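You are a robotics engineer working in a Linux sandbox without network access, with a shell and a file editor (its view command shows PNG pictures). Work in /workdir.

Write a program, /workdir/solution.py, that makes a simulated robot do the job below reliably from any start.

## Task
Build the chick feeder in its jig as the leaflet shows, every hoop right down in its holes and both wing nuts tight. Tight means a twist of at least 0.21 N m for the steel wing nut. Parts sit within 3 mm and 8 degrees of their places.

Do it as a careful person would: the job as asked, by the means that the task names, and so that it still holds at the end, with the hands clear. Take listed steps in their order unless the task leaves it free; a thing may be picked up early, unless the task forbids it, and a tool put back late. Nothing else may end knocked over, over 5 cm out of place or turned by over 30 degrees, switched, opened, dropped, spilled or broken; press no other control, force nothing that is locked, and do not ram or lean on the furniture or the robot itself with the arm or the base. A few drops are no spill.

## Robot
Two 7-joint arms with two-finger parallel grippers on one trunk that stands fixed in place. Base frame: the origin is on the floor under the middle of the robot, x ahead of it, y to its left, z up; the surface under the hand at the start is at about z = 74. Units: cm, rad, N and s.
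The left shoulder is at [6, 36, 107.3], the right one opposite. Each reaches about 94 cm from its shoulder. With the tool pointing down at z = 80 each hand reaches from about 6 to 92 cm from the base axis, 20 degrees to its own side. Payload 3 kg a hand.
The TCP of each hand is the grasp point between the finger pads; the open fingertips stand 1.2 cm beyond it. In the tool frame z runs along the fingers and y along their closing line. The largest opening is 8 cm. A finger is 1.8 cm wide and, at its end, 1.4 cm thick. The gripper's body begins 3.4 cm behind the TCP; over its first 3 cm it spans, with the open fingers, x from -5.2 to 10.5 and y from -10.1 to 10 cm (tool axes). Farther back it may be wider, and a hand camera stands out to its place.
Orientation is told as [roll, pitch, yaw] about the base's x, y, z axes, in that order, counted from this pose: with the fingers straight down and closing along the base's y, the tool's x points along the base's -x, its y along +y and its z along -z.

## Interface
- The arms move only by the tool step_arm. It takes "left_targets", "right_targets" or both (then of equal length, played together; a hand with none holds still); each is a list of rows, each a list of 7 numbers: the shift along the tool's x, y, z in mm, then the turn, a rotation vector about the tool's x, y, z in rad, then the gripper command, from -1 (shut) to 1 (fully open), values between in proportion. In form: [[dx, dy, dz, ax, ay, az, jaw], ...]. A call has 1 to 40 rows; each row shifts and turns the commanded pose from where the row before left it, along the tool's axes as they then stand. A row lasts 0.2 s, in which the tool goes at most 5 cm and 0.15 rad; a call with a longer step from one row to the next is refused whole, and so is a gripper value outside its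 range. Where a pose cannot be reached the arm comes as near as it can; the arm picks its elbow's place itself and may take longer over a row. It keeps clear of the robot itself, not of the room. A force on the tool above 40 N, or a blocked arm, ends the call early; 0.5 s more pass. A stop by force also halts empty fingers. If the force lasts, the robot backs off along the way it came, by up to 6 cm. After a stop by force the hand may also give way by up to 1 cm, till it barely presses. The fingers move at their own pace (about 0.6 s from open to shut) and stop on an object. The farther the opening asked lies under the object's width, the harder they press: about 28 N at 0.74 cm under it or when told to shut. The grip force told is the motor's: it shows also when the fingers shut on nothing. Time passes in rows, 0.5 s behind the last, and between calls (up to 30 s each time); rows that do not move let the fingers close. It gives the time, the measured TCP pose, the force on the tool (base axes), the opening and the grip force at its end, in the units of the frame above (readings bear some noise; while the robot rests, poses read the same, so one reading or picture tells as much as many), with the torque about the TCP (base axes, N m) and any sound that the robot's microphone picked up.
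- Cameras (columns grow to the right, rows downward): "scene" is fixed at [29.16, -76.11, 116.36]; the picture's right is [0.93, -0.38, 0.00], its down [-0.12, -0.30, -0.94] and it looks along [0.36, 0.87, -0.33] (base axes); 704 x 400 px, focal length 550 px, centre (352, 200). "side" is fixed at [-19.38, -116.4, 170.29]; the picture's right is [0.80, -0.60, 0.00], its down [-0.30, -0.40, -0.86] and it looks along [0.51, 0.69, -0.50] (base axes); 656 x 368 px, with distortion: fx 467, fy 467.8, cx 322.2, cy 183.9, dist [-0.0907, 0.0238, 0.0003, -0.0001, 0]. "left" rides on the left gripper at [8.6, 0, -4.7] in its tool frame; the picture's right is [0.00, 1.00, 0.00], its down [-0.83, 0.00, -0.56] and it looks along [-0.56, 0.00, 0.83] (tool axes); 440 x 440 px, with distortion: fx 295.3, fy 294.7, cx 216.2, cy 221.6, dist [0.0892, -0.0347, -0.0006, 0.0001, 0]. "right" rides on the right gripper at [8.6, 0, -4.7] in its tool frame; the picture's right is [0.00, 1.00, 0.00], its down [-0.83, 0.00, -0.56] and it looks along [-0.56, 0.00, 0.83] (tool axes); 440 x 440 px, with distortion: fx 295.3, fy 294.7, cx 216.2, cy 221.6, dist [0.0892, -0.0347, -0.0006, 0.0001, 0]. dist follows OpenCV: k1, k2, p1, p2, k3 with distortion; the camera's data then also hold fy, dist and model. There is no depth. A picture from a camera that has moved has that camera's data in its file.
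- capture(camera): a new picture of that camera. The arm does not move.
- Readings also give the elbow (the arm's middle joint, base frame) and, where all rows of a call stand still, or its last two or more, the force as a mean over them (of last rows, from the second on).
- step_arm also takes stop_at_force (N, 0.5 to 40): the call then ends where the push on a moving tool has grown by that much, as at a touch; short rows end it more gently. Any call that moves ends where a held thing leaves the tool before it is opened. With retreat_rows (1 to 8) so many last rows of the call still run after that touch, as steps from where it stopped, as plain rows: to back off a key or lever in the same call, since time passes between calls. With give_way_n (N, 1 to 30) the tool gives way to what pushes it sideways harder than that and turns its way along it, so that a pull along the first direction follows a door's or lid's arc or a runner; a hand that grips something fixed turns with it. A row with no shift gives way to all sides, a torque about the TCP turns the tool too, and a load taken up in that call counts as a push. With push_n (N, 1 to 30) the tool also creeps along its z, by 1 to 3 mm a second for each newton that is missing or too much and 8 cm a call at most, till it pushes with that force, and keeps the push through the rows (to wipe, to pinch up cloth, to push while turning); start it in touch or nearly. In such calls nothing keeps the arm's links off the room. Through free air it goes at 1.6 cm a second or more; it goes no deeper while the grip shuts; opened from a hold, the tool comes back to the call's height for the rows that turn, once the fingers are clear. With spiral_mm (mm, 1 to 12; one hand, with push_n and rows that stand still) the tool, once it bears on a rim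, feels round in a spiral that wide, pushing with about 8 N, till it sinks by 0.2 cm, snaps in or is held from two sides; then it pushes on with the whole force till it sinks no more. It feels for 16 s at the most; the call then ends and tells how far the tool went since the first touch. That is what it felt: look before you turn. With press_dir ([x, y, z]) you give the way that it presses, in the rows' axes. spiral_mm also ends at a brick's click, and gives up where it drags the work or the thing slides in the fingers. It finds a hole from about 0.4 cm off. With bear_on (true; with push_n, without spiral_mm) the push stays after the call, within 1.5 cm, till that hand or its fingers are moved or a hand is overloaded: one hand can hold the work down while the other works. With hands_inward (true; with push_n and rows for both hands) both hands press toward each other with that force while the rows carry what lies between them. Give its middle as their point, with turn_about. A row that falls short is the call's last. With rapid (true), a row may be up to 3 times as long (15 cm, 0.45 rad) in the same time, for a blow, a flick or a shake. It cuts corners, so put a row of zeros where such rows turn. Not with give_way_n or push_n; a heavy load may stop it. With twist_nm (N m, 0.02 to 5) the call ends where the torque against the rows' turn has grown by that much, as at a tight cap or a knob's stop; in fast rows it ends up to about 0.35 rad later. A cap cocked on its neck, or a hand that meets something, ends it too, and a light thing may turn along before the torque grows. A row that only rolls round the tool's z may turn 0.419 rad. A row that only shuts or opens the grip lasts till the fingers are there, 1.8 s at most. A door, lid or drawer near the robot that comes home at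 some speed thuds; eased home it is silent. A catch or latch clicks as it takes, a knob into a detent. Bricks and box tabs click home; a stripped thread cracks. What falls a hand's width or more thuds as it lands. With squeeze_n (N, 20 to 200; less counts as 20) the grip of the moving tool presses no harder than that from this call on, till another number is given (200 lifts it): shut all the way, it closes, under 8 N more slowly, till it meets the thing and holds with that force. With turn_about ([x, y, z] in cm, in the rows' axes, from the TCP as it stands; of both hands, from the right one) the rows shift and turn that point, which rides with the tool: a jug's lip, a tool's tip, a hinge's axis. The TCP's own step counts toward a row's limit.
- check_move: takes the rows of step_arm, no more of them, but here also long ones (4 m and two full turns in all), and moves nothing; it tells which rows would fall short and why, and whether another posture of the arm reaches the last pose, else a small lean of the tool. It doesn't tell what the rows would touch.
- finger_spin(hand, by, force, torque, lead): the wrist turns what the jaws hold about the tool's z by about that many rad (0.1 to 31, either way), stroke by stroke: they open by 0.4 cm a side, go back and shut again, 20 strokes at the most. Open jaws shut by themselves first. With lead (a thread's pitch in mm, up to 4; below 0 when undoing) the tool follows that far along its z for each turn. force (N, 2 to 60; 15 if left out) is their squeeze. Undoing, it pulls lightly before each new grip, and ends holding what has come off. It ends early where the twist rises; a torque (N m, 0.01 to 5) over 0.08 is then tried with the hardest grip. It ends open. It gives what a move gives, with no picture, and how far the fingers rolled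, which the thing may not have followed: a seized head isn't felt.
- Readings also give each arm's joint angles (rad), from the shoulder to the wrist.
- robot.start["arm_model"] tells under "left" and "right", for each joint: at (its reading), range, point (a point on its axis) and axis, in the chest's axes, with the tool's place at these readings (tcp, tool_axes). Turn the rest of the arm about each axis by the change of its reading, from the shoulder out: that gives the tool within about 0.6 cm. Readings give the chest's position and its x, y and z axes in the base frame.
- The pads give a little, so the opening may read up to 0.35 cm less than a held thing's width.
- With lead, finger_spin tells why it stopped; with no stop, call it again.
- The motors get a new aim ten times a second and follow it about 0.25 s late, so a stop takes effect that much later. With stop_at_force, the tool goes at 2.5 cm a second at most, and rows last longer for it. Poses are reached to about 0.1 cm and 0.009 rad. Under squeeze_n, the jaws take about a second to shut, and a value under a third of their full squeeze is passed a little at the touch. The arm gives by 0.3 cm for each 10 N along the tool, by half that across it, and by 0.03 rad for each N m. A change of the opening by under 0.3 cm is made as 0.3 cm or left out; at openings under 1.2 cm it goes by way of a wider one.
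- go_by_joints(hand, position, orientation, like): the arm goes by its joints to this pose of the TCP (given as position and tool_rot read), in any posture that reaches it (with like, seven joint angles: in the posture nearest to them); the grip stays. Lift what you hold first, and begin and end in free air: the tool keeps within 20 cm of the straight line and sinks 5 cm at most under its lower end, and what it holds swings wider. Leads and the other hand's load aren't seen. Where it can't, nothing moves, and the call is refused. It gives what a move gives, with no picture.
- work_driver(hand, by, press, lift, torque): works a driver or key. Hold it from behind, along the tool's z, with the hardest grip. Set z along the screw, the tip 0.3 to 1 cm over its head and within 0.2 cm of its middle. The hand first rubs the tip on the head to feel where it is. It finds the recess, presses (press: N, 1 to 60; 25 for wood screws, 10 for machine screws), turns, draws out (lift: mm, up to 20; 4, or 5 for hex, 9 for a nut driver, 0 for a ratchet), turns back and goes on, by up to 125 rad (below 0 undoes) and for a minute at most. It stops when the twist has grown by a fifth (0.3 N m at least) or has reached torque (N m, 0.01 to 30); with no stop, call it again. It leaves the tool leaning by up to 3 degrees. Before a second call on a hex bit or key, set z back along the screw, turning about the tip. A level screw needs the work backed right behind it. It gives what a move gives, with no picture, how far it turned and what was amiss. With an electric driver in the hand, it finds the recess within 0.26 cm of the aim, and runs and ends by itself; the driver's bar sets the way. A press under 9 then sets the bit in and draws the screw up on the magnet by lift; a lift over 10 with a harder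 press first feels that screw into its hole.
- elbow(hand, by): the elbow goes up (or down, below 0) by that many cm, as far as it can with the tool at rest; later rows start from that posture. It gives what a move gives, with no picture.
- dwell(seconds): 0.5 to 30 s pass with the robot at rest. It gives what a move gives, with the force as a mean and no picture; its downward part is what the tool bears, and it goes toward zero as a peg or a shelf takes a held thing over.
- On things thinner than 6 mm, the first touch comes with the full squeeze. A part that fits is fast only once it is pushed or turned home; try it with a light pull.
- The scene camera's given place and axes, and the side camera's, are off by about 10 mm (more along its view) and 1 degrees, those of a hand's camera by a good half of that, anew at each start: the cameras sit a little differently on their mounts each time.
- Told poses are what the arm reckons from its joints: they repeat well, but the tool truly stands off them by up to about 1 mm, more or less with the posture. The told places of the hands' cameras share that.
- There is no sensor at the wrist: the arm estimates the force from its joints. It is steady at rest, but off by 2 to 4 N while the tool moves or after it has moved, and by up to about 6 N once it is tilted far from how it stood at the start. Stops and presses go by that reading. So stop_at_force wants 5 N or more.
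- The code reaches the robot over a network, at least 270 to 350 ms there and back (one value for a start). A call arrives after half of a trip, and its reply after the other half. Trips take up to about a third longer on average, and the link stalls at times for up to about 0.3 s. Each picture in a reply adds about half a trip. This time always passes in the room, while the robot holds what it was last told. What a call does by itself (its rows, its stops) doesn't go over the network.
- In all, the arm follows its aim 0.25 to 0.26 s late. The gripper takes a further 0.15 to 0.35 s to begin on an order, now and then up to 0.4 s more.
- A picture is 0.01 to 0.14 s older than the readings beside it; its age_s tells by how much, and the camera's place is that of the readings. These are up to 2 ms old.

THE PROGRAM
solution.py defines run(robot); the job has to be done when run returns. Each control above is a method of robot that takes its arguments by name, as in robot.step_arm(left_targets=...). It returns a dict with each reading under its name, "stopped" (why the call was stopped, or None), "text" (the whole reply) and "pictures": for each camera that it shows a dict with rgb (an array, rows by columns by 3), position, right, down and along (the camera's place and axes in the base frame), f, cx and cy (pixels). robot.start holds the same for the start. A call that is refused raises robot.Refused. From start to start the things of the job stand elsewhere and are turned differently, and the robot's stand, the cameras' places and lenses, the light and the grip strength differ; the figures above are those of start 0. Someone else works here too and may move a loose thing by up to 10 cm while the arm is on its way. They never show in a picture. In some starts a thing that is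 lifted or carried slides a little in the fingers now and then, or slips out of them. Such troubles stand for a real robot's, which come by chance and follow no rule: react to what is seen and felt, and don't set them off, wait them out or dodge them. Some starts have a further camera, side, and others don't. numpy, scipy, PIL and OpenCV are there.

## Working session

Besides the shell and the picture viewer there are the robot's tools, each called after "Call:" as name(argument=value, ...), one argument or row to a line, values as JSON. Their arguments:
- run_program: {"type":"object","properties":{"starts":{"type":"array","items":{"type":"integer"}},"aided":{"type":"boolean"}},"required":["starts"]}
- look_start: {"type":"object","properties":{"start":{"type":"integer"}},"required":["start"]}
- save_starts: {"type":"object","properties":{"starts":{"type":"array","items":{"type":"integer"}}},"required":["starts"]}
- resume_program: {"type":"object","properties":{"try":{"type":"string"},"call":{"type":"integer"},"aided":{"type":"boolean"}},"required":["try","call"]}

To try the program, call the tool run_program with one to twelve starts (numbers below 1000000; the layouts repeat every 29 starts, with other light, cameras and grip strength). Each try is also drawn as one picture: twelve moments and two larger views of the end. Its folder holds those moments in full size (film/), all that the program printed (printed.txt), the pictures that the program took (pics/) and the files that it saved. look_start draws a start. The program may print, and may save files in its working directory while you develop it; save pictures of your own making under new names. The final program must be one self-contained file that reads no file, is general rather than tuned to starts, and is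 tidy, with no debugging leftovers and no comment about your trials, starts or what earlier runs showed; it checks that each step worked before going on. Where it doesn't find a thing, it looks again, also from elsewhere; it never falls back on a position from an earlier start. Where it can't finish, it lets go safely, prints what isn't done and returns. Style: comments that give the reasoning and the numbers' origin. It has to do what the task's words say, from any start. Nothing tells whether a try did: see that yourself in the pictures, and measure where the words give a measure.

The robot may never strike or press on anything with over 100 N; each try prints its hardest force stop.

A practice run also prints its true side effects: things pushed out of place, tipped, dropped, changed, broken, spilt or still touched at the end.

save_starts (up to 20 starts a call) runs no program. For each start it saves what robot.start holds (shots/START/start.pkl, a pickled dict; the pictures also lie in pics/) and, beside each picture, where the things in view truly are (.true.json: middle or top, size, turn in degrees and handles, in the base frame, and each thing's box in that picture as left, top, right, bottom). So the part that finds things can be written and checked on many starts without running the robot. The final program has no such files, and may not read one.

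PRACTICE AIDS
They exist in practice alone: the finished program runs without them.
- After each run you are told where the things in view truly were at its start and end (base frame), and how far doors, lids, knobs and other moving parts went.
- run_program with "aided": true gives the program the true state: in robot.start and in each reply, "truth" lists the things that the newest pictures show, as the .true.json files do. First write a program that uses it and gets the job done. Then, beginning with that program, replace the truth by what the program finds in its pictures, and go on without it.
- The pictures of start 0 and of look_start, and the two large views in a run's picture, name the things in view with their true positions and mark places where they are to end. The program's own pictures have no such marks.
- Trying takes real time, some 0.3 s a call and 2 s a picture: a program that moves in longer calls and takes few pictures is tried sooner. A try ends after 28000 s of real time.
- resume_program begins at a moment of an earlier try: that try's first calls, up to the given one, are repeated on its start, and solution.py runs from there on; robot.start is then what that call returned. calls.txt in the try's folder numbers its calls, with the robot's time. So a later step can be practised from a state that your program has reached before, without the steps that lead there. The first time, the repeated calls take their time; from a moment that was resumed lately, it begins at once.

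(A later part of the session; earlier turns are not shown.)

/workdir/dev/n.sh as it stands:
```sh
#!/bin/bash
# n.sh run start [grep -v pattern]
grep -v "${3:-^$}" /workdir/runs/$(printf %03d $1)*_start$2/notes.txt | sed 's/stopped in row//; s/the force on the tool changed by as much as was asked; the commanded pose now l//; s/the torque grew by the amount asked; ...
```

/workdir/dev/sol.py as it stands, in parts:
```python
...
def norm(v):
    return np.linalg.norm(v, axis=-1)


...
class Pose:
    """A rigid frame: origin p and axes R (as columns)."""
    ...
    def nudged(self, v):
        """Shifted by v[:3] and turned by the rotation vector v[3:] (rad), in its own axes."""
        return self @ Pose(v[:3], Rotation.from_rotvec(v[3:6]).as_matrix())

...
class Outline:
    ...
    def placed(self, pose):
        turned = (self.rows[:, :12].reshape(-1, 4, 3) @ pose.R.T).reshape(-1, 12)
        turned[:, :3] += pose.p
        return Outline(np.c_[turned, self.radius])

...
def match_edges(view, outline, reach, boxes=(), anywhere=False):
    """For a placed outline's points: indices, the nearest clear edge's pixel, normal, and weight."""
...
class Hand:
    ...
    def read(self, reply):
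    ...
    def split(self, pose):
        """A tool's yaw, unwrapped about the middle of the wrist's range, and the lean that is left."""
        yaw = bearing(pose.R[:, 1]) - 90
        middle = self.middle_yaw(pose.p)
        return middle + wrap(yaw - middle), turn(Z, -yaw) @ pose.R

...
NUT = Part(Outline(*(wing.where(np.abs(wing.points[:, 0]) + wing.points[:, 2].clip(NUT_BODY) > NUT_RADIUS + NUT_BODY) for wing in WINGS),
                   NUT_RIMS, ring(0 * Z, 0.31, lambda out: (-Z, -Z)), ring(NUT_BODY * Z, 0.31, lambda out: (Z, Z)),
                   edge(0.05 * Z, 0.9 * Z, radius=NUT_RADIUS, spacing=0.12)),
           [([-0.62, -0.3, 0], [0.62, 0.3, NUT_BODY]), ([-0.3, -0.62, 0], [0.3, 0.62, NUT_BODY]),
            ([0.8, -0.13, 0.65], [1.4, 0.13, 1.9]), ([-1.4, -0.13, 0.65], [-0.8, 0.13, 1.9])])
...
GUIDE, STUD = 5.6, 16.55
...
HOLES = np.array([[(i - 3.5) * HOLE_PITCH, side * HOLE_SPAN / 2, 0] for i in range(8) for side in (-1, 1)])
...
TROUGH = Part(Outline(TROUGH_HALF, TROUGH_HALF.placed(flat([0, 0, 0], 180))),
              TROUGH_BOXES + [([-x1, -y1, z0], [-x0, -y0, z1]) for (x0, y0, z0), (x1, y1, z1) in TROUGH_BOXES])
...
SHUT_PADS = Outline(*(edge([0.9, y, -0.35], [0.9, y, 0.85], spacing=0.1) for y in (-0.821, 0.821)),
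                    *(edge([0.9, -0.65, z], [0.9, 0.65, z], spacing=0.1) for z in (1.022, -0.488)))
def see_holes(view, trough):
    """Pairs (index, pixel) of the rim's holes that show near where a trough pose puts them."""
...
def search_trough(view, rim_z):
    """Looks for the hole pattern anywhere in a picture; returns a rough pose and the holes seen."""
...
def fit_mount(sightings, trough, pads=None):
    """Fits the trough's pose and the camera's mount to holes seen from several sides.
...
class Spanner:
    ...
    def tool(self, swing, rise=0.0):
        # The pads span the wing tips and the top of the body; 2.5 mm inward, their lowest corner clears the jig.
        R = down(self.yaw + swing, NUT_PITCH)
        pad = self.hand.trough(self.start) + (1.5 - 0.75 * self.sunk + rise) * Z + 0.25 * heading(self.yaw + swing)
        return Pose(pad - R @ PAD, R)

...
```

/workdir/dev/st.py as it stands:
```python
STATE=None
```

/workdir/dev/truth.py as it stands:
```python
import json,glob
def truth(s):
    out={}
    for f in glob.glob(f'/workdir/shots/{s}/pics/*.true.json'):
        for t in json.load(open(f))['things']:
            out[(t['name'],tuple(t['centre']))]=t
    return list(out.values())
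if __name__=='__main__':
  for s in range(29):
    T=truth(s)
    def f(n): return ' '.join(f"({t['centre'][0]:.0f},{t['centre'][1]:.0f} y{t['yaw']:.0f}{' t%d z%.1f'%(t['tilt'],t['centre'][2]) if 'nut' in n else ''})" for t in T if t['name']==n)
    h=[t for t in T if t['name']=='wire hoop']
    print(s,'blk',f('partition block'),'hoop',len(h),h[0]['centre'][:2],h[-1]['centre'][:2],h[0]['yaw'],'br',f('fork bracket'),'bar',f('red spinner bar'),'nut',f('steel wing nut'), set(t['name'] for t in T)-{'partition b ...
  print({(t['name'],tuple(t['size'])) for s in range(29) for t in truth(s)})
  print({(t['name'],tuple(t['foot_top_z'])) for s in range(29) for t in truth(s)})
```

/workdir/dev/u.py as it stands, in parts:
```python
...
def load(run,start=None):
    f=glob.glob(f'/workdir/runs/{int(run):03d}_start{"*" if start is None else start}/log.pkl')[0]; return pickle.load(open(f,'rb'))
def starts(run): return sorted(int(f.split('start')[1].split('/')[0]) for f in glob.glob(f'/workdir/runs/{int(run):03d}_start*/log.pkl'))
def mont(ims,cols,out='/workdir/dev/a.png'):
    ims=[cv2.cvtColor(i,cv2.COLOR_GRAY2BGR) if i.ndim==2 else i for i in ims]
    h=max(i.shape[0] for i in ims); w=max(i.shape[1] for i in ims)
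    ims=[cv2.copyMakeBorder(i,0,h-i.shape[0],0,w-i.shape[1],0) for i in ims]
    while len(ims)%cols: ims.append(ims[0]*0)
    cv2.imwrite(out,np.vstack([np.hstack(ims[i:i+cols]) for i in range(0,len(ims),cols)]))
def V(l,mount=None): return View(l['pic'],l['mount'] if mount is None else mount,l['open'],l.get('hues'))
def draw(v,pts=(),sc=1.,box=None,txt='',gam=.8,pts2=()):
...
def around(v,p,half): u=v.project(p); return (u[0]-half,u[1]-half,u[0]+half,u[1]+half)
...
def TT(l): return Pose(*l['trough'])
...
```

```bash
cd /workdir && cat dev/u.py; cat dev/state.py; W=150 dev/n.sh 30 105 'trough' | sed -n '/ 8[5-9][0-9] #/p;/ 90[0-9] #/p' | head -30
```

```text
import sys,pickle,glob,cv2,numpy as np
sys.path.insert(0,'/workdir/dev')
from sol import *
from truth import truth
import sol; sol.note=lambda t:print(t); sol.mark=lambda *a:None
np.set_printoptions(suppress=True,precision=3,linewidth=200)
def load(run,start=None):
    f=glob.glob(f'/workdir/runs/{int(run):03d}_start{"*" if start is None else start}/log.pkl')[0]; return pickle.load(open(f,'rb'))
def starts(run): return sorted(int(f.split('start')[1].split('/')[0]) for f in glob.glob(f'/workdir/runs/{int(run):03d}_start*/log.pkl'))
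def mont(ims,cols,out='/workdir/dev/a.png'):
    ims=[cv2.cvtColor(i,cv2.COLOR_GRAY2BGR) if i.ndim==2 else i for i in ims]
    h=max(i.shape[0] for i in ims); w=max(i.shape[1] for i in ims)
    ims=[cv2.copyMakeBorder(i,0,h-i.shape[0],0,w-i.shape[1],0) for i in ims]
    while len(ims)%cols: ims.append(ims[0]*0)
    cv2.imwrite(out,np.vstack([np.hstack(ims[i:i+cols]) for i in range(0,len(ims),cols)]))
def V(l,mount=None): return View(l['pic'],l['mount'] if mount is None else mount,l['open'],l.get('hues'))
def draw(v,pts=(),sc=1.,box=None,txt='',gam=.8,pts2=()):
    im=v.rgb[:,:,::-1]; x0=y0=0
    if box is not None:
        x0,y0,x1,y1=[int(b) for b in box]; im=cv2.getRectSubPix(np.ascontiguousarray(im),(x1-x0,y1-y0),((x0+x1-1)/2,(y0+y1-1)/2))
    im=cv2.resize(im,None,fx=sc,fy=sc,interpolation=cv2.INTER_CUBIC if sc>=1 else cv2.INTER_AREA)
    im=(255*(im/255.)**gam).astype(np.uint8)
    for P,col in ((pts,(0,255,0)),(pts2,(0,0,255))):
      if len(P):
        for u in v.project(np.array(P).reshape(-1,3)):
            c=(u-[x0,y0]+.5)*sc-.5; cv2.circle(im,(int(c[0]*16),int(c[1]*16)),12,col,-1,cv2.LINE_AA,4)
    if txt: cv2.putText(im,txt,(3,13),0,.45,(0,255,255),1)
    return im
def around(v,p,half): u=v.project(p); return (u[0]-half,u[1]-half,u[0]+half,u[1]+half)
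def grid(v,o,ex,ey,w,h,res=.02,step=.5,gam=.75,txt=''):
    nx,ny=int(w/res/2),int(h/res/2)
    a,b=np.meshgrid(np.arange(-nx,nx+1)*res,-np.arange(-ny,ny+1)*res)
    im=v.sample(v.rgb,np.array(o)+a[...,None]*ex+b[...,None]*ey)[:,:,::-1]; im=(255*(im/255.)**gam).astype(np.uint8).copy()
    for i in range(-60,61):
        for j in range(-60,61):
            u,t=int(round(i*step/res+nx)),int(round(-j*step/res+ny))
            if 0<=u<=2*nx and 0<=t<=2*ny: cv2.circle(im,(u,t),2 if (i%2==0 and j%2==0) else 1,(0,0,255) if i==0 or j==0 else (0,255,0),-1)
    if txt: cv2.putText(im,txt,(3,13),0,.45,(0,255,255),1)
    return im
def TT(l): return Pose(*l['trough'])
def tr(run,s,name): return [t for t in pickle.load(open(f'/workdir/runs/{int(run):03d}_start{s}/truth.pkl','rb')) if t['name']==name]
def drawo(v,o,sc=1,box=None,txt='',boxes=(),anywhere=False,gam=.8):
    idx=edge_profiles(v,o,1,boxes,anywhere)[0]; return draw(v,o.points[idx],sc,box,txt,gam)
def survey_views(run,s):
    L=load(run,s)
    if run==10:
        M=pickle.load(open('/workdir/dev/m10.pkl','rb')); return [V(l,M[s,l['side']][0]) for l in L if l['tag']=='survey'],flat(*M[s,'left'][1:])
    return [V(l) for l in L if l['tag']=='survey'],TT(L[-1])
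def hues_of(run,s,side,T,mount):
    shots=[V(l,mount) for l in load(run,s) if l['side']==side and l['tag'] in('cal','calibrate')]
    ar=patch(Pose([0,0,-RIM]),24,16,.5); areas=patch(Pose([0,0,FLOOR]),11,2,.5),ar[np.abs(ar[...,1])>8][None]
    return [np.median(np.vstack([v.sample(v.hue,T(a))[v.shows(v.project(T(a)))] for v in shots]),axis=0) for a in areas]
def survey2(run,s):
    vs,T=survey_views(run,s)
    for side,part in (('right',vs[:4]),('left',vs[4:])):
        m=Rotation.from_matrix((part[0].told.inv()@part[0].cam).R).as_rotvec(); m=np.r_[(part[0].told.inv()@part[0].cam).p,m]
        h=hues_of(run,s,side,T,m)
        for v in part: v.hues=h
    return vs,T
"""state.py run start [label-index]: lists marks with their call numbers, or writes dev/st.py"""
import sys,pickle,glob,re
d=glob.glob(f'/workdir/runs/{int(sys.argv[1]):03d}*_start{sys.argv[2]}')[0]
M=pickle.load(open(d+'/marks.pkl','rb'))
calls=[l for l in open(d+'/calls.txt')]
def callno(t):
    best=None
    for l in calls:
        m=re.match(r'\s*(\d+)\D+?([\d.]+)',l)
        if m and float(m.group(2))<=t+0.051: best=int(m.group(1))
    return best
if len(sys.argv)<4:
    print(' | '.join(f"{i}:{m['label']}@{callno(m['t'])}" for i,m in enumerate(M)))
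else:
    m=M[int(sys.argv[3])]; open('/workdir/dev/st.py','w').write('STATE='+repr(m).replace('np.float64','float')+'\n'); print(d,m['label'],'call',callno(m['t']),m['t'])
 853 #154 probe [0. 0. 0.] False 0.39 F [ 2.7  0.  -0.8]
 856 #154 home False -0.16 F [ 1.5 -1.1  0.5]
 862 #155 inspect bracket 0.82 [-0.11 -0.05  0.04] [-0.7  0.5  0.7] [([58.9, -17.3, 81.7], -90.0, 0)]
 868 #157 study [0.99, 0.73, 0.41, 0.42, 0.44, 0.41, 0.44, 0.39, 0.55, 0.42]
 868 #157   right [40.  -0.  75.1] [0. 0. 1.]
 886 #159 refit nut 0.81 117 moved [-0.06 -0.08 -0.01] 2.0
 894 #160 refit nut 0.82 91 moved [ 0.02  0.01 -0.01] 0.2
 897 #160 grip 3.0
 904 #161 hold nut 0.66 [0.02 0.   0.01] [ 0. -0.  0.]
 906 #162 hold nut 0.77 [0.03 0.   0.04] [-0. -0.  0.]
```

```bash
cd /workdir && cat > dev/t1.py <<'EOF'
from u import *
L=load(30,105); ims=[]
for i in (160,161,162,163,170,182):
    l=L[i]; v=V(l); tool=Pose(l['p'],l['R'])
    t=min([t for t in l['truth'] if 'nut' in t['name']],key=lambda t:norm(np.array(t['centre'])-tool.p))
    print(i,t['centre'],t['yaw'],t['tilt'],l['open'], l['hold'] and (tool@Pose(*l['hold'][1:]))(Z), TT(l)([STUD,0,0]))
    o=NUT.outline.placed(tool@Pose(*l['hold'][1:])) if l['hold'] else None
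    ims.append(draw(v,o.points[::3] if o else (),2,(110,190,330,410)))
mont(ims,3)
EOF
cd dev && python3 t1.py
```

```text
160 [40.1, -0.1, 75.0] 90.0 0 4.15 None [58.9   14.589 79.64 ]
161 [58.9, 14.3, 80.8] 1.0 1 3.0 [58.932 14.499 80.924] [58.9   14.589 79.64 ]
162 [58.9, 14.4, 79.4] 1.0 1 3.0 [58.923 14.589 79.527] [58.882 14.587 79.735]
163 [58.8, 14.5, 79.1] 1.0 6 3.0 [58.828 14.62  79.23 ] [58.841 14.587 79.773]
170 [58.6, 14.4, 79.0] 1.0 6 3.0 [58.73  14.571 79.256] [58.818 14.592 79.766]
182 [58.8, 14.8, 79.1] 2.0 6 3.0 [58.975 14.918 79.363] [58.85  14.586 79.778]
```

View /workdir/dev/a.png

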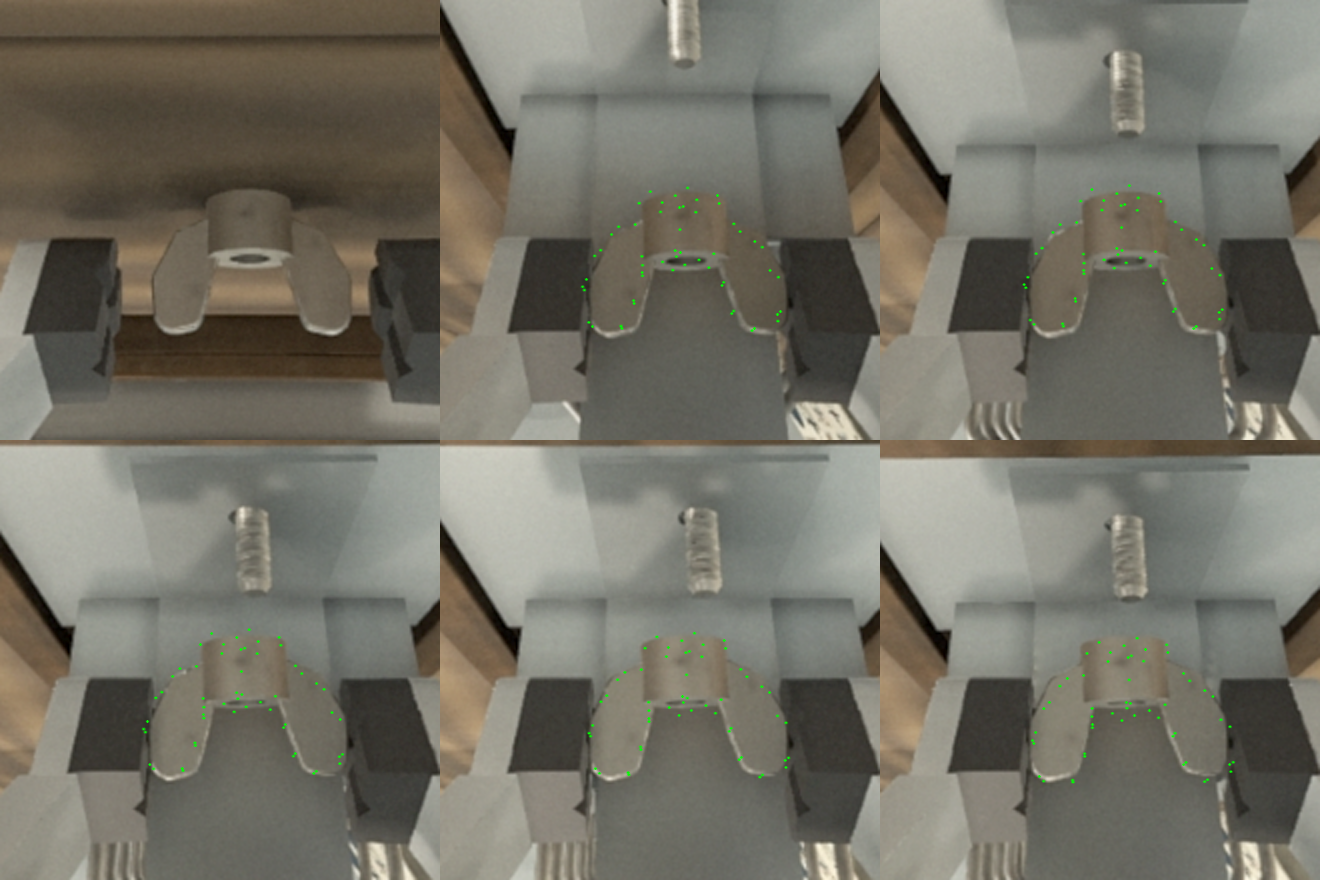

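```bash
cd /workdir && cat > dev/t2.py <<'EOF'
from u import *
import re
for run in (26,30):
  for s in starts(run):
    L=load(run,s); N=open(glob.glob(f'/workdir/runs/{run:03d}_start{s}/notes.txt')[0]).read().split('\n')
    last=None; out=[]
    for line in N:
        m=re.match(r'\s*(\d+) #(\d+) (\w+) (.*)',line)
        if not m: continue
        if m[3]=='grip': n=0
        if m[3]=='hold': last=m[4].split()[0]; share=m[4].split()[1]
        if m[3]=='probe' and last=='nut':
            n+=1
            if n>1: out[-1]+=' '+('x' if 'True' in m[4] else 'o'); continue
            l=L[int(m[2])]; tool=Pose(l['p'],l['R']); est=(tool@Pose(*l['hold'][1:]))(Z)
            t=min([t for t in l['truth'] if 'nut' in t['name']],key=lambda t:norm(np.array(t['centre'])-est))
            T=[t for t in l['truth'] if 'feeder trough' in t['name']]
            k=1 if l['side']=='left' else -1
            ll=L[int(m[2])+1]
            stud=TT(ll)([k*STUD,0,0]); 
            ts=np.array(T[0]['centre'])+[0,k*STUD,79.35-77.3] if T else np.zeros(3)
            out.append(f"{run} {s} {l['side'][0]} sh {share} nut err {np.round(est-t['centre'],2)} tilt {t['tilt']} stud err {np.round(stud-ts,2)} "+('x' if 'True' in m[4] else 'o'))
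    print('\n'.join(out))
EOF
cd dev && python3 t2.py | grep .
```

```text
26 2 l sh 0.84 nut err [ 0.01  0.01 -0.04] tilt 0 stud err [58.98 14.45 79.23] x o
26 4 l sh 0.80 nut err [-0.08  0.05 -0.04] tilt 0 stud err [58.99 19.6  79.31] o
26 4 r sh 0.84 nut err [ 0.04  0.06 -0.2 ] tilt 2 stud err [ 58.93 -13.55  79.27] o
26 5 l sh 0.87 nut err [-0.02 -0.   -0.13] tilt 1 stud err [58.96  9.62 79.25] o
26 5 l sh 0.88 nut err [ 0.06  0.03 -0.16] tilt 1 stud err [59.06  9.53 79.25] x x x x x x x x x x x x x x x x x x x x x
26 6 l sh 0.86 nut err [-0.03 -0.   -0.04] tilt 1 stud err [58.98  4.59 79.35] o
26 6 l sh 0.83 nut err [-0.03  0.07 -0.04] tilt 0 stud err [58.96  4.51 79.32] x x x x x x x x x x x x x x x x x x x x x
26 7 l sh 0.88 nut err [0.04 0.2  0.01] tilt 4 stud err [59.07  9.64 79.36] x o
26 7 r sh 0.77 nut err [ 0.   -0.14  0.11] tilt 4 stud err [ 0.07 -0.02  0.22] x x o
26 8 l sh 0.87 nut err [-0.04  0.08  0.08] tilt 1 stud err [63.99 14.65 79.38] o
26 8 r sh 0.77 nut err [ 0.    0.01 -0.11] tilt 1 stud err [ 63.93 -18.67  79.2 ] o
26 10 l sh 0.75 nut err [ 0.03  0.   -0.14] tilt 0 stud err [-0.04 -0.05 -0.03] o
26 10 l sh 0.69 nut err [0.03 0.06 0.02] tilt 1 stud err [-0.15  0.05 -0.02] x x x x x x x x x x x x x x x x x x x x x
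26 11 l sh 0.80 nut err [ 0.03 -0.02 -0.11] tilt 0 stud err [59.07  4.53 79.23] x o
26 11 r sh 0.82 nut err [ 0.03 -0.1   0.07] tilt 0 stud err [ 0.   -0.03  0.04] o
30 101 l sh 0.79 nut err [ 0.03  0.03 -0.22] tilt 0 stud err [-0.03  0.06 -0.07] o
30 101 r sh 0.86 nut err [-0.04 -0.01 -0.01] tilt 0 stud err [-0.03 -0.05 -0.04] o
30 102 l sh 0.85 nut err [ 0.1  -0.04 -0.09] tilt 0 stud err [58.99 19.5  79.26] o
30 102 r sh 0.78 nut err [-0.03 -0.01 -0.02] tilt 0 stud err [-0.03  0.06  0.02] o
30 103 l sh 0.79 nut err [ 0.04 -0.04 -0.09] tilt 0 stud err [59.11  9.55 79.27] o
30 103 r sh 0.81 nut err [-0.01 -0.05 -0.06] tilt 2 stud err [ 0.07 -0.13 -0.04] o
30 105 l sh 0.77 nut err [0.02 0.19 0.13] tilt 1 stud err [58.84 14.59 79.77] o x x x x x o x x x o o x o x x x x x x o
30 106 l sh 0.77 nut err [-0.03 -0.09 -0.16] tilt 0 stud err [58.82 14.56 79.34] o
30 106 r sh 0.81 nut err [ 0.04 -0.09 -0.04] tilt 0 stud err [ 0.07 -0.15 -0.03] o
30 107 l sh 0.86 nut err [ 0.07 -0.03 -0.1 ] tilt 2 stud err [ 0.08  0.02 -0.1 ] o
30 107 r sh 0.78 nut err [ 0.02 -0.11 -0.05] tilt 1 stud err [ 0.   -0.27 -0.04] o
30 108 l sh 0.84 nut err [-0.05  0.02 -0.1 ] tilt 5 stud err [63.92 14.73 79.36] o
30 108 r sh 0.74 nut err [-0.   -0.06 -0.19] tilt 2 stud err [ 63.94 -18.6   79.27] o
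30 109 l sh 0.84 nut err [0.05 0.07 0.03] tilt 1 stud err [59.15  4.55 79.41] x o
30 109 r sh 0.80 nut err [ 0.04  0.01 -0.1 ] tilt 2 stud err [ 0.03 -0.2  -0.01] x o
30 110 l sh 0.87 nut err [-0.01  0.06 -0.2 ] tilt 3 stud err [59.03  4.61 79.25] o
30 110 r sh 0.82 nut err [-0.02 -0.   -0.05] tilt 1 stud err [-0.08  0.08 -0.02] o
```

```bash
cd /workdir && W=150 dev/n.sh 30 105 | grep 'trough left' | awk '$1>700' | head -20; cat > dev/t1.py <<'EOF'
from u import *
L=load(30,105); ims=[]
for i in (161,162,170):
    l=L[i]; v=V(l); tool=Pose(l['p'],l['R'])
    T=TT(L[i+1]); T0=TT(L[i])
    ims.append(draw(v,TROUGH.outline.placed(T).points,1.4,pts2=TROUGH.outline.placed(T0).points))
mont(ims,3)
EOF
cd dev && python3 t1.py
```

```text
 703 #130 trough left [-0.03  0.02 -0.01] -0.04
 706 #132 trough left [0.02 0.04 0.01] -0.00
 722 #134 trough left [-0.03 -0.06  0.  ] 0.00
 748 #139 trough left [-0.01  0.    0.  ] -0.00
 751 #141 trough left [0.01 0.02 0.  ] 0.03
 768 #143 trough left [-0.03 -0.   -0.02] -0.04
 904 #161 trough left [-0.02 -0.    0.09] -0.02
 906 #162 trough left [-0.04 -0.    0.04] -0.01
 914 #163 trough left [-0.   -0.   -0.01] -0.01
 924 #164 trough left [-0. -0. -0.] 0.05
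 930 #165 trough left [-0.01  0.    0.  ] -0.02
 936 #166 trough left [-0.   -0.   -0.01] -0.03
 945 #167 trough left [0.02 0.   0.01] 0.01
 951 #168 trough left [-0.  0.  0.] -0.01
 959 #169 trough left [-0.01  0.    0.01] 0.03
 970 #170 trough left [ 0.01 -0.01 -0.  ] 0.00
 976 #171 trough left [ 0.01  0.   -0.01] -0.00
 983 #172 trough left [0.01 0.01 0.01] 0.05
 989 #173 trough left [-0.   -0.    0.01] -0.02
 997 #174 trough left [-0.   -0.   -0.03] 0.01
```

View /workdir/dev/a.png

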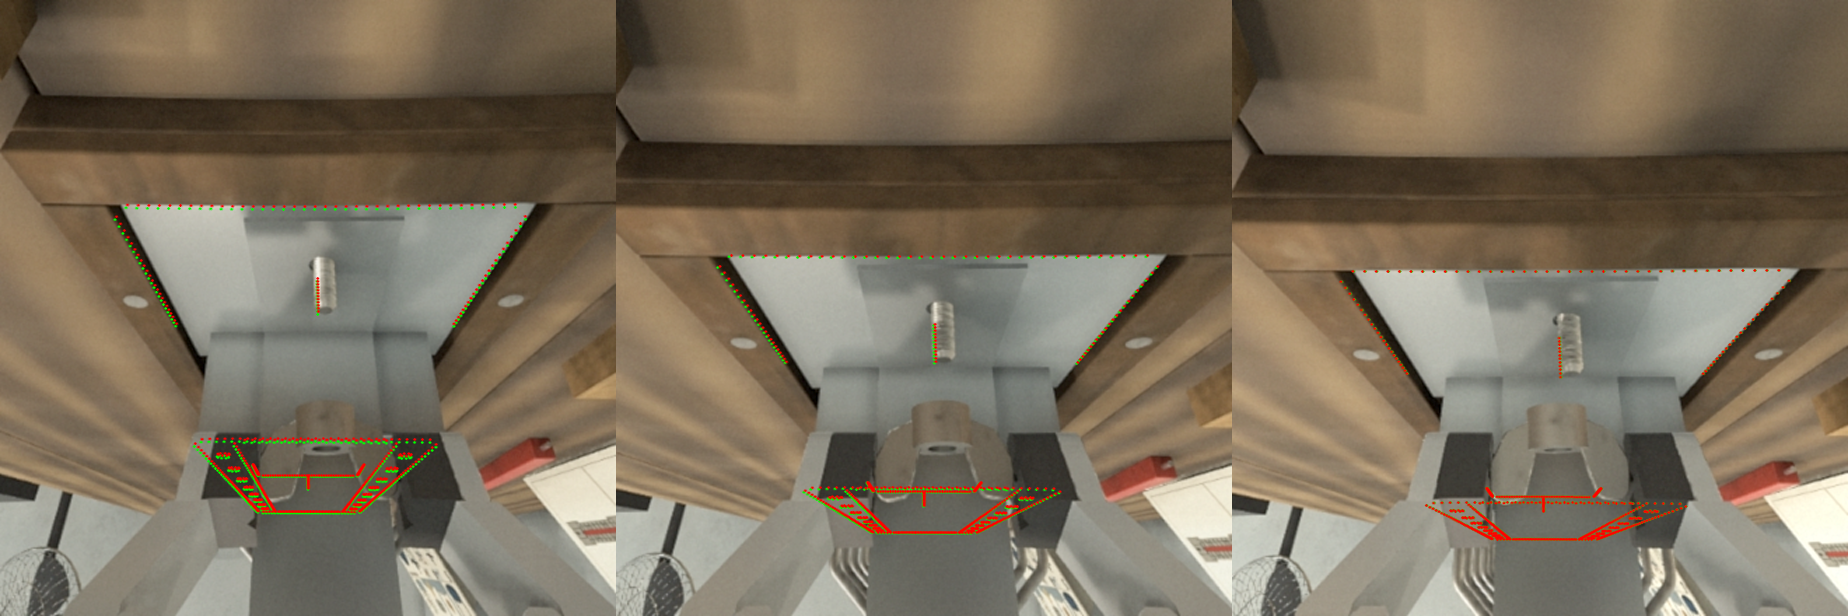

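```bash
cd /workdir && cat > dev/t1.py <<'EOF'
from u import *
for s in starts(30):
    L=load(30,s)
    for side in ('left','right'):
        z=[l['trough'][0][2] for l in L if l['side']==side and l['trough']]
        print(s,side[0],np.round(np.array(z)[np.linspace(0,len(z)-1,14).astype(int)]-79.35,2), 'range',np.round([min(z)-79.35,max(z)-79.35],2))
EOF
cd dev && python3 t1.py
```

```text
100 l [ 0.01  0.01  0.02 -0.03 -0.04 -0.   -0.    0.02 -0.01 -0.   -0.02 -0.02 -0.03 -0.03] range [-0.04  0.02]
100 r [ 0.03  0.03  0.03  0.03  0.03  0.03  0.03  0.01 -0.   -0.01  0.01 -0.02  0.   -0.01] range [-0.02  0.03]
101 l [ 0.03  0.03  0.03  0.01 -0.02  0.02  0.03  0.03 -0.   -0.03 -0.   -0.09 -0.07  0.03] range [-0.09  0.05]
101 r [ 0.    0.    0.    0.   -0.02  0.03  0.07  0.07 -0.   -0.01 -0.04 -0.05 -0.07 -0.02] range [-0.07  0.07]
102 l [-0.07 -0.07 -0.09 -0.1  -0.09 -0.09 -0.08 -0.08 -0.11 -0.13 -0.09 -0.1  -0.13 -0.18] range [-0.18 -0.06]
102 r [ 0.03  0.03  0.03  0.01  0.01  0.   -0.01  0.02 -0.   -0.01  0.    0.    0.02  0.03] range [-0.01  0.04]
103 l [-0.03 -0.03 -0.08 -0.03 -0.04 -0.02 -0.03 -0.03  0.04  0.   -0.1  -0.08 -0.01 -0.01] range [-0.1   0.04]
103 r [-0.   -0.   -0.03 -0.01 -0.01 -0.04  0.   -0.   -0.   -0.   -0.02 -0.03 -0.02 -0.  ] range [-0.04  0.01]
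104 l [0.04 0.04 0.04 0.03 0.   0.01 0.04 0.04 0.03 0.03 0.01 0.01 0.01 0.01] range [-0.01  0.04]
104 r [ 0.01  0.01  0.01  0.01  0.01  0.01  0.01  0.   -0.01 -0.06 -0.01 -0.01  0.01  0.01] range [-0.06  0.01]
105 l [0.32 0.32 0.32 0.3  0.3  0.32 0.32 0.3  0.29 0.3  0.29 0.4  0.4  0.41] range [0.28 0.45]
105 r [0.17 0.17 0.17 0.17 0.17 0.14 0.12 0.12 0.14 0.13 0.15 0.15 0.18 0.17] range [0.12 0.19]
106 l [-0.   -0.   -0.01 -0.02 -0.02 -0.01 -0.03 -0.01  0.01 -0.01  0.   -0.01  0.04  0.05] range [-0.04  0.06]
106 r [ 0.02  0.02  0.02  0.   -0.02 -0.03 -0.02  0.01  0.01 -0.04 -0.03 -0.03  0.03  0.03] range [-0.06  0.03]
107 l [-0.02 -0.02 -0.02 -0.02 -0.02 -0.09 -0.05 -0.04 -0.03 -0.06 -0.06 -0.05 -0.13 -0.04] range [-0.13 -0.02]
107 r [ 0.01  0.01  0.01 -0.05 -0.04 -0.01 -0.04 -0.04  0.04 -0.04 -0.06 -0.05 -0.06 -0.02] range [-0.07  0.04]
108 l [-0.01 -0.01 -0.01 -0.03 -0.01 -0.   -0.   -0.04 -0.04 -0.06 -0.02  0.    0.    0.02] range [-0.06  0.02]
108 r [ 0.03  0.03  0.03 -0.05 -0.02 -0.01  0.01  0.01  0.   -0.06 -0.05 -0.07 -0.08  0.01] range [-0.09  0.04]
109 l [ 0.02  0.02 -0.02 -0.02 -0.01  0.    0.02  0.01  0.04  0.04  0.05  0.06  0.05  0.  ] range [-0.03  0.07]
109 r [ 0.03  0.03  0.03  0.03  0.01  0.04  0.04  0.03  0.04  0.05 -0.04 -0.04 -0.06  0.04] range [-0.06  0.07]
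110 l [ 0.03  0.03  0.   -0.    0.03  0.02  0.02  0.01  0.05 -0.1  -0.1  -0.09  0.01  0.  ] range [-0.11  0.07]
110 r [ 0.02  0.02  0.02  0.02 -0.03 -0.01 -0.01 -0.02 -0.03  0.01 -0.01 -0.02 -0.03  0.  ] range [-0.03  0.02]
111 l [-0.05 -0.05 -0.05 -0.05 -0.04 -0.03 -0.05 -0.05 -0.04 -0.03 -0.03 -0.03 -0.04 -0.04] range [-0.06 -0.02]
111 r [-0.04 -0.04 -0.04 -0.04 -0.04 -0.04 -0.02 -0.05 -0.05 -0.02 -0.02 -0.05 -0.05 -0.03] range [-0.05 -0.02]
```

```bash
cd /workdir && cat > dev/t3.py <<'EOF'
from u import *
import sol
def recal(run,s,side,show=False):
    L=[l for l in load(run,s) if l['side']==side and l['tag']=='calibrate']
    shots=[(V(l,np.zeros(6)),Pose(l['p'],l['R'])) for l in L]
    found=[(view,*search_trough(view,79.35)) for view,_ in shots]
    n0=[len(f[2]) for f in found]
    found=[f for f in found if f[2]]
    trough,mount,e0=fit_mount([(v,seen) for v,_,seen in found],found[0][1])
    z0=trough.p[2]
    for reach in (7,3):
        for v,_ in shots: v.cam=v.told.nudged(mount)
        sg=[(v,see_holes(v,trough)) for v,_ in shots]; sg=[x for x in sg if x[1]]
        t1,m1,e1=fit_mount(sg,trough)
        for v,_ in shots: v.cam=v.told.nudged(mount)
        view,tool=next((v,t) for v,t in shots[1:] if v in dict(sg))
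        pads=SHUT_PADS.placed(tool)
        trough,mount,e=fit_mount(sg,trough,(view,pads.points,match_edges(view,pads,reach,anywhere=True)))
    print(s,side[0],n0,[len(x[1]) for x in sg],'z %.2f %.2f %.2f'%(z0-79.35,t1.p[2]-79.35,trough.p[2]-79.35),'err %.2f %.2f %.2f'%(e0,e1,e),np.round(mount[:3],2),np.round(np.degrees(mount[3:]),2),'nopad',np.round(m1[:3],2))
    return shots,trough,mount,view,pads
if __name__=='__main__':
  for s in starts(30):
    for side in ('left','right'): recal(30,s,side)
EOF
cd dev && python3 t3.py
```

```text
100 l [15, 16, 14, 0, 16, 0, 15] [15, 16, 13, 13, 16, 14, 15] z -0.08 0.00 0.01 err 0.16 0.09 0.13 [ 0.07  0.1  -0.38] [-0.31  0.19 -0.42] nopad [ 0.13  0.19 -0.37]
100 r [0, 16, 0, 0, 16, 0, 14] [13, 16, 12, 13, 16, 13, 14] z -0.02 0.02 0.03 err 0.05 0.10 0.11 [ 0.04 -0.72 -0.13] [ 0.03 -0.2  -0.37] nopad [ 0.03 -0.72 -0.13]
101 l [0, 16, 0, 0, 16, 0, 14] [13, 16, 12, 13, 16, 13, 14] z 0.03 0.03 0.03 err 0.04 0.05 0.13 [-0.04 -0.34  0.12] [0.33 0.41 0.07] nopad [ 0.06 -0.18  0.11]
101 r [0, 16, 0, 0, 16, 0, 14] [13, 16, 11, 12, 16, 14, 14] z -0.01 0.01 0.00 err 0.04 0.08 0.12 [-0.24 -0.53  1.39] [-0.03  0.16 -0.28] nopad [-0.24 -0.48  1.38]
102 l [15, 16, 0, 0, 16, 0, 15] [15, 16, 12, 13, 16, 14, 15] z 0.10 0.08 -0.07 err 0.11 0.12 0.14 [0.26 0.51 0.08] [ 0.84 -0.13  0.15] nopad [ 0.23  0.51 -0.07]
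102 r [15, 16, 0, 0, 16, 0, 15] [15, 16, 13, 13, 16, 14, 15] z 0.09 0.09 0.03 err 0.05 0.07 0.08 [ 0.05  0.44 -0.44] [-0.09 -0.12 -0.1 ] nopad [ 0.04  0.48 -0.5 ]
103 l [15, 16, 0, 0, 16, 0, 15] [15, 16, 12, 12, 16, 14, 15] z 0.00 -0.01 -0.03 err 0.06 0.07 0.16 [-0.16  0.24  1.24] [-0.64  0.23 -0.52] nopad [-0.21  0.39  1.23]
103 r [0, 16, 0, 0, 16, 0, 14] [13, 16, 12, 12, 16, 14, 14] z 0.08 0.04 -0.00 err 0.05 0.13 0.14 [ 0.02 -0.3   0.92] [ 0.14 -0.32 -0.69] nopad [ 0.05 -0.28  0.88]
104 l [0, 16, 0, 0, 16, 0, 14] [13, 16, 13, 13, 16, 13, 14] z -0.03 -0.04 0.04 err 0.04 0.08 0.14 [ 0.07 -1.02 -0.44] [-0.52 -0.21  0.25] nopad [ 0.12 -0.89 -0.38]
104 r [15, 16, 0, 0, 16, 0, 16] [15, 16, 13, 13, 16, 14, 16] z 0.09 0.05 0.01 err 0.05 0.09 0.11 [0.33 0.73 0.11] [-0.45  0.08  0.36] nopad [0.43 0.79 0.07]
105 l [15, 16, 14, 14, 16, 0, 15] [15, 16, 13, 13, 16, 14, 15] z -0.04 0.13 0.32 err 0.26 0.10 0.12 [-0.47  0.56 -0.33] [-0.26 -0.13 -0.15] nopad [-0.49  0.53 -0.15]
105 r [15, 16, 14, 14, 16, 0, 15] [15, 16, 13, 13, 16, 14, 15] z -0.05 0.07 0.17 err 0.30 0.09 0.11 [ 0.33  0.51 -0.37] [ 0.59 -0.54 -0.1 ] nopad [ 0.37  0.47 -0.28]
106 l [0, 16, 0, 0, 16, 0, 14] [14, 16, 13, 13, 16, 13, 14] z -0.16 -0.18 -0.00 err 0.07 0.10 0.16 [-0.15 -0.73 -0.16] [ 0.06 -0.51 -0.48] nopad [-0.24 -0.78  0.01]
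106 r [15, 16, 0, 0, 16, 0, 15] [15, 16, 13, 13, 16, 14, 15] z -0.07 -0.07 0.02 err 0.06 0.08 0.09 [ 0.14 -0.34 -0.41] [-0.21 -0.23  0.26] nopad [ 0.15 -0.34 -0.32]
107 l [15, 16, 0, 0, 16, 0, 15] [15, 16, 12, 13, 16, 14, 15] z 0.02 0.04 -0.02 err 0.06 0.09 0.13 [-0.17  0.04  0.23] [-0.53  0.71 -0.54] nopad [-0.19  0.17  0.17]
107 r [15, 16, 0, 0, 16, 0, 14] [15, 16, 11, 12, 16, 13, 15] z 0.01 -0.00 0.01 err 0.05 0.06 0.07 [ 0.58 -0.06  1.22] [-0.22  0.23  0.03] nopad [ 0.58 -0.07  1.24]
108 l [15, 16, 14, 14, 16, 0, 15] [15, 16, 13, 13, 16, 14, 15] z -0.06 0.05 -0.01 err 0.27 0.13 0.17 [-0.61  0.98 -0.35] [ 0.05  0.31 -0.1 ] nopad [-0.54  1.04 -0.41]
108 r [15, 16, 0, 0, 16, 0, 15] [15, 16, 12, 13, 16, 14, 15] z 0.07 0.06 0.03 err 0.09 0.16 0.18 [ 0.12 -0.04  0.17] [ 0.16 -0.49  0.14] nopad [0.11 0.   0.14]
109 l [15, 16, 0, 0, 16, 0, 15] [15, 16, 13, 13, 16, 14, 15] z -0.03 -0.03 0.02 err 0.10 0.11 0.10 [ 0.07  0.29 -0.01] [-0.56 -0.27  0.29] nopad [0.03 0.25 0.03]
109 r [15, 16, 0, 0, 16, 0, 15] [15, 16, 12, 12, 16, 13, 15] z -0.02 -0.04 0.03 err 0.08 0.09 0.10 [0.7  0.43 1.2 ] [ 0.06  0.21 -0.13] nopad [0.69 0.47 1.27]
110 l [15, 16, 0, 14, 16, 0, 15] [15, 16, 13, 13, 16, 14, 16] z -0.03 -0.01 0.03 err 0.16 0.08 0.11 [ 0.04  0.28 -0.9 ] [-0.74  0.67  0.31] nopad [ 0.12  0.39 -0.87]
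110 r [0, 16, 0, 0, 16, 0, 15] [13, 16, 12, 12, 16, 14, 15] z 0.10 0.16 0.02 err 0.04 0.08 0.13 [-0.76  0.18  0.91] [ 0.73  0.55 -0.38] nopad [-0.69  0.17  0.78]
111 l [0, 16, 0, 0, 16, 0, 14] [14, 16, 12, 12, 16, 13, 14] z 0.04 0.05 -0.05 err 0.05 0.11 0.14 [ 0.01 -0.01  0.52] [ 0.74 -0.17 -0.23] nopad [ 0.01 -0.08  0.43]
111 r [0, 16, 0, 0, 16, 0, 14] [14, 16, 12, 13, 16, 14, 14] z -0.07 -0.07 -0.04 err 0.03 0.08 0.10 [ 0.13 -0.42  0.18] [ 0.2  -0.56  0.01] nopad [ 0.17 -0.4   0.21]
```

```bash
cd /workdir && cat > dev/t1.py <<'EOF'
from t3 import *
ims=[]
for s,side in ((105,'left'),(105,'right'),(106,'left'),(102,'left')):
    shots,T,m,view,pads=recal(30,s,side)
    ims.append(draw(view,pads.points,4,(156,270,276,390),gam=.55))
for s,side in ((105,'left'),(105,'right'),(106,'left'),(102,'left')):
    shots,T,m,view,pads=recal(30,s,side)
    ims.append(draw(view,T(HOLES),4,around(view,T(HOLES[8]),60),gam=.8))
mont(ims,4)
EOF
cd dev && python3 t1.py >/dev/null
```

```text
(no output)
```

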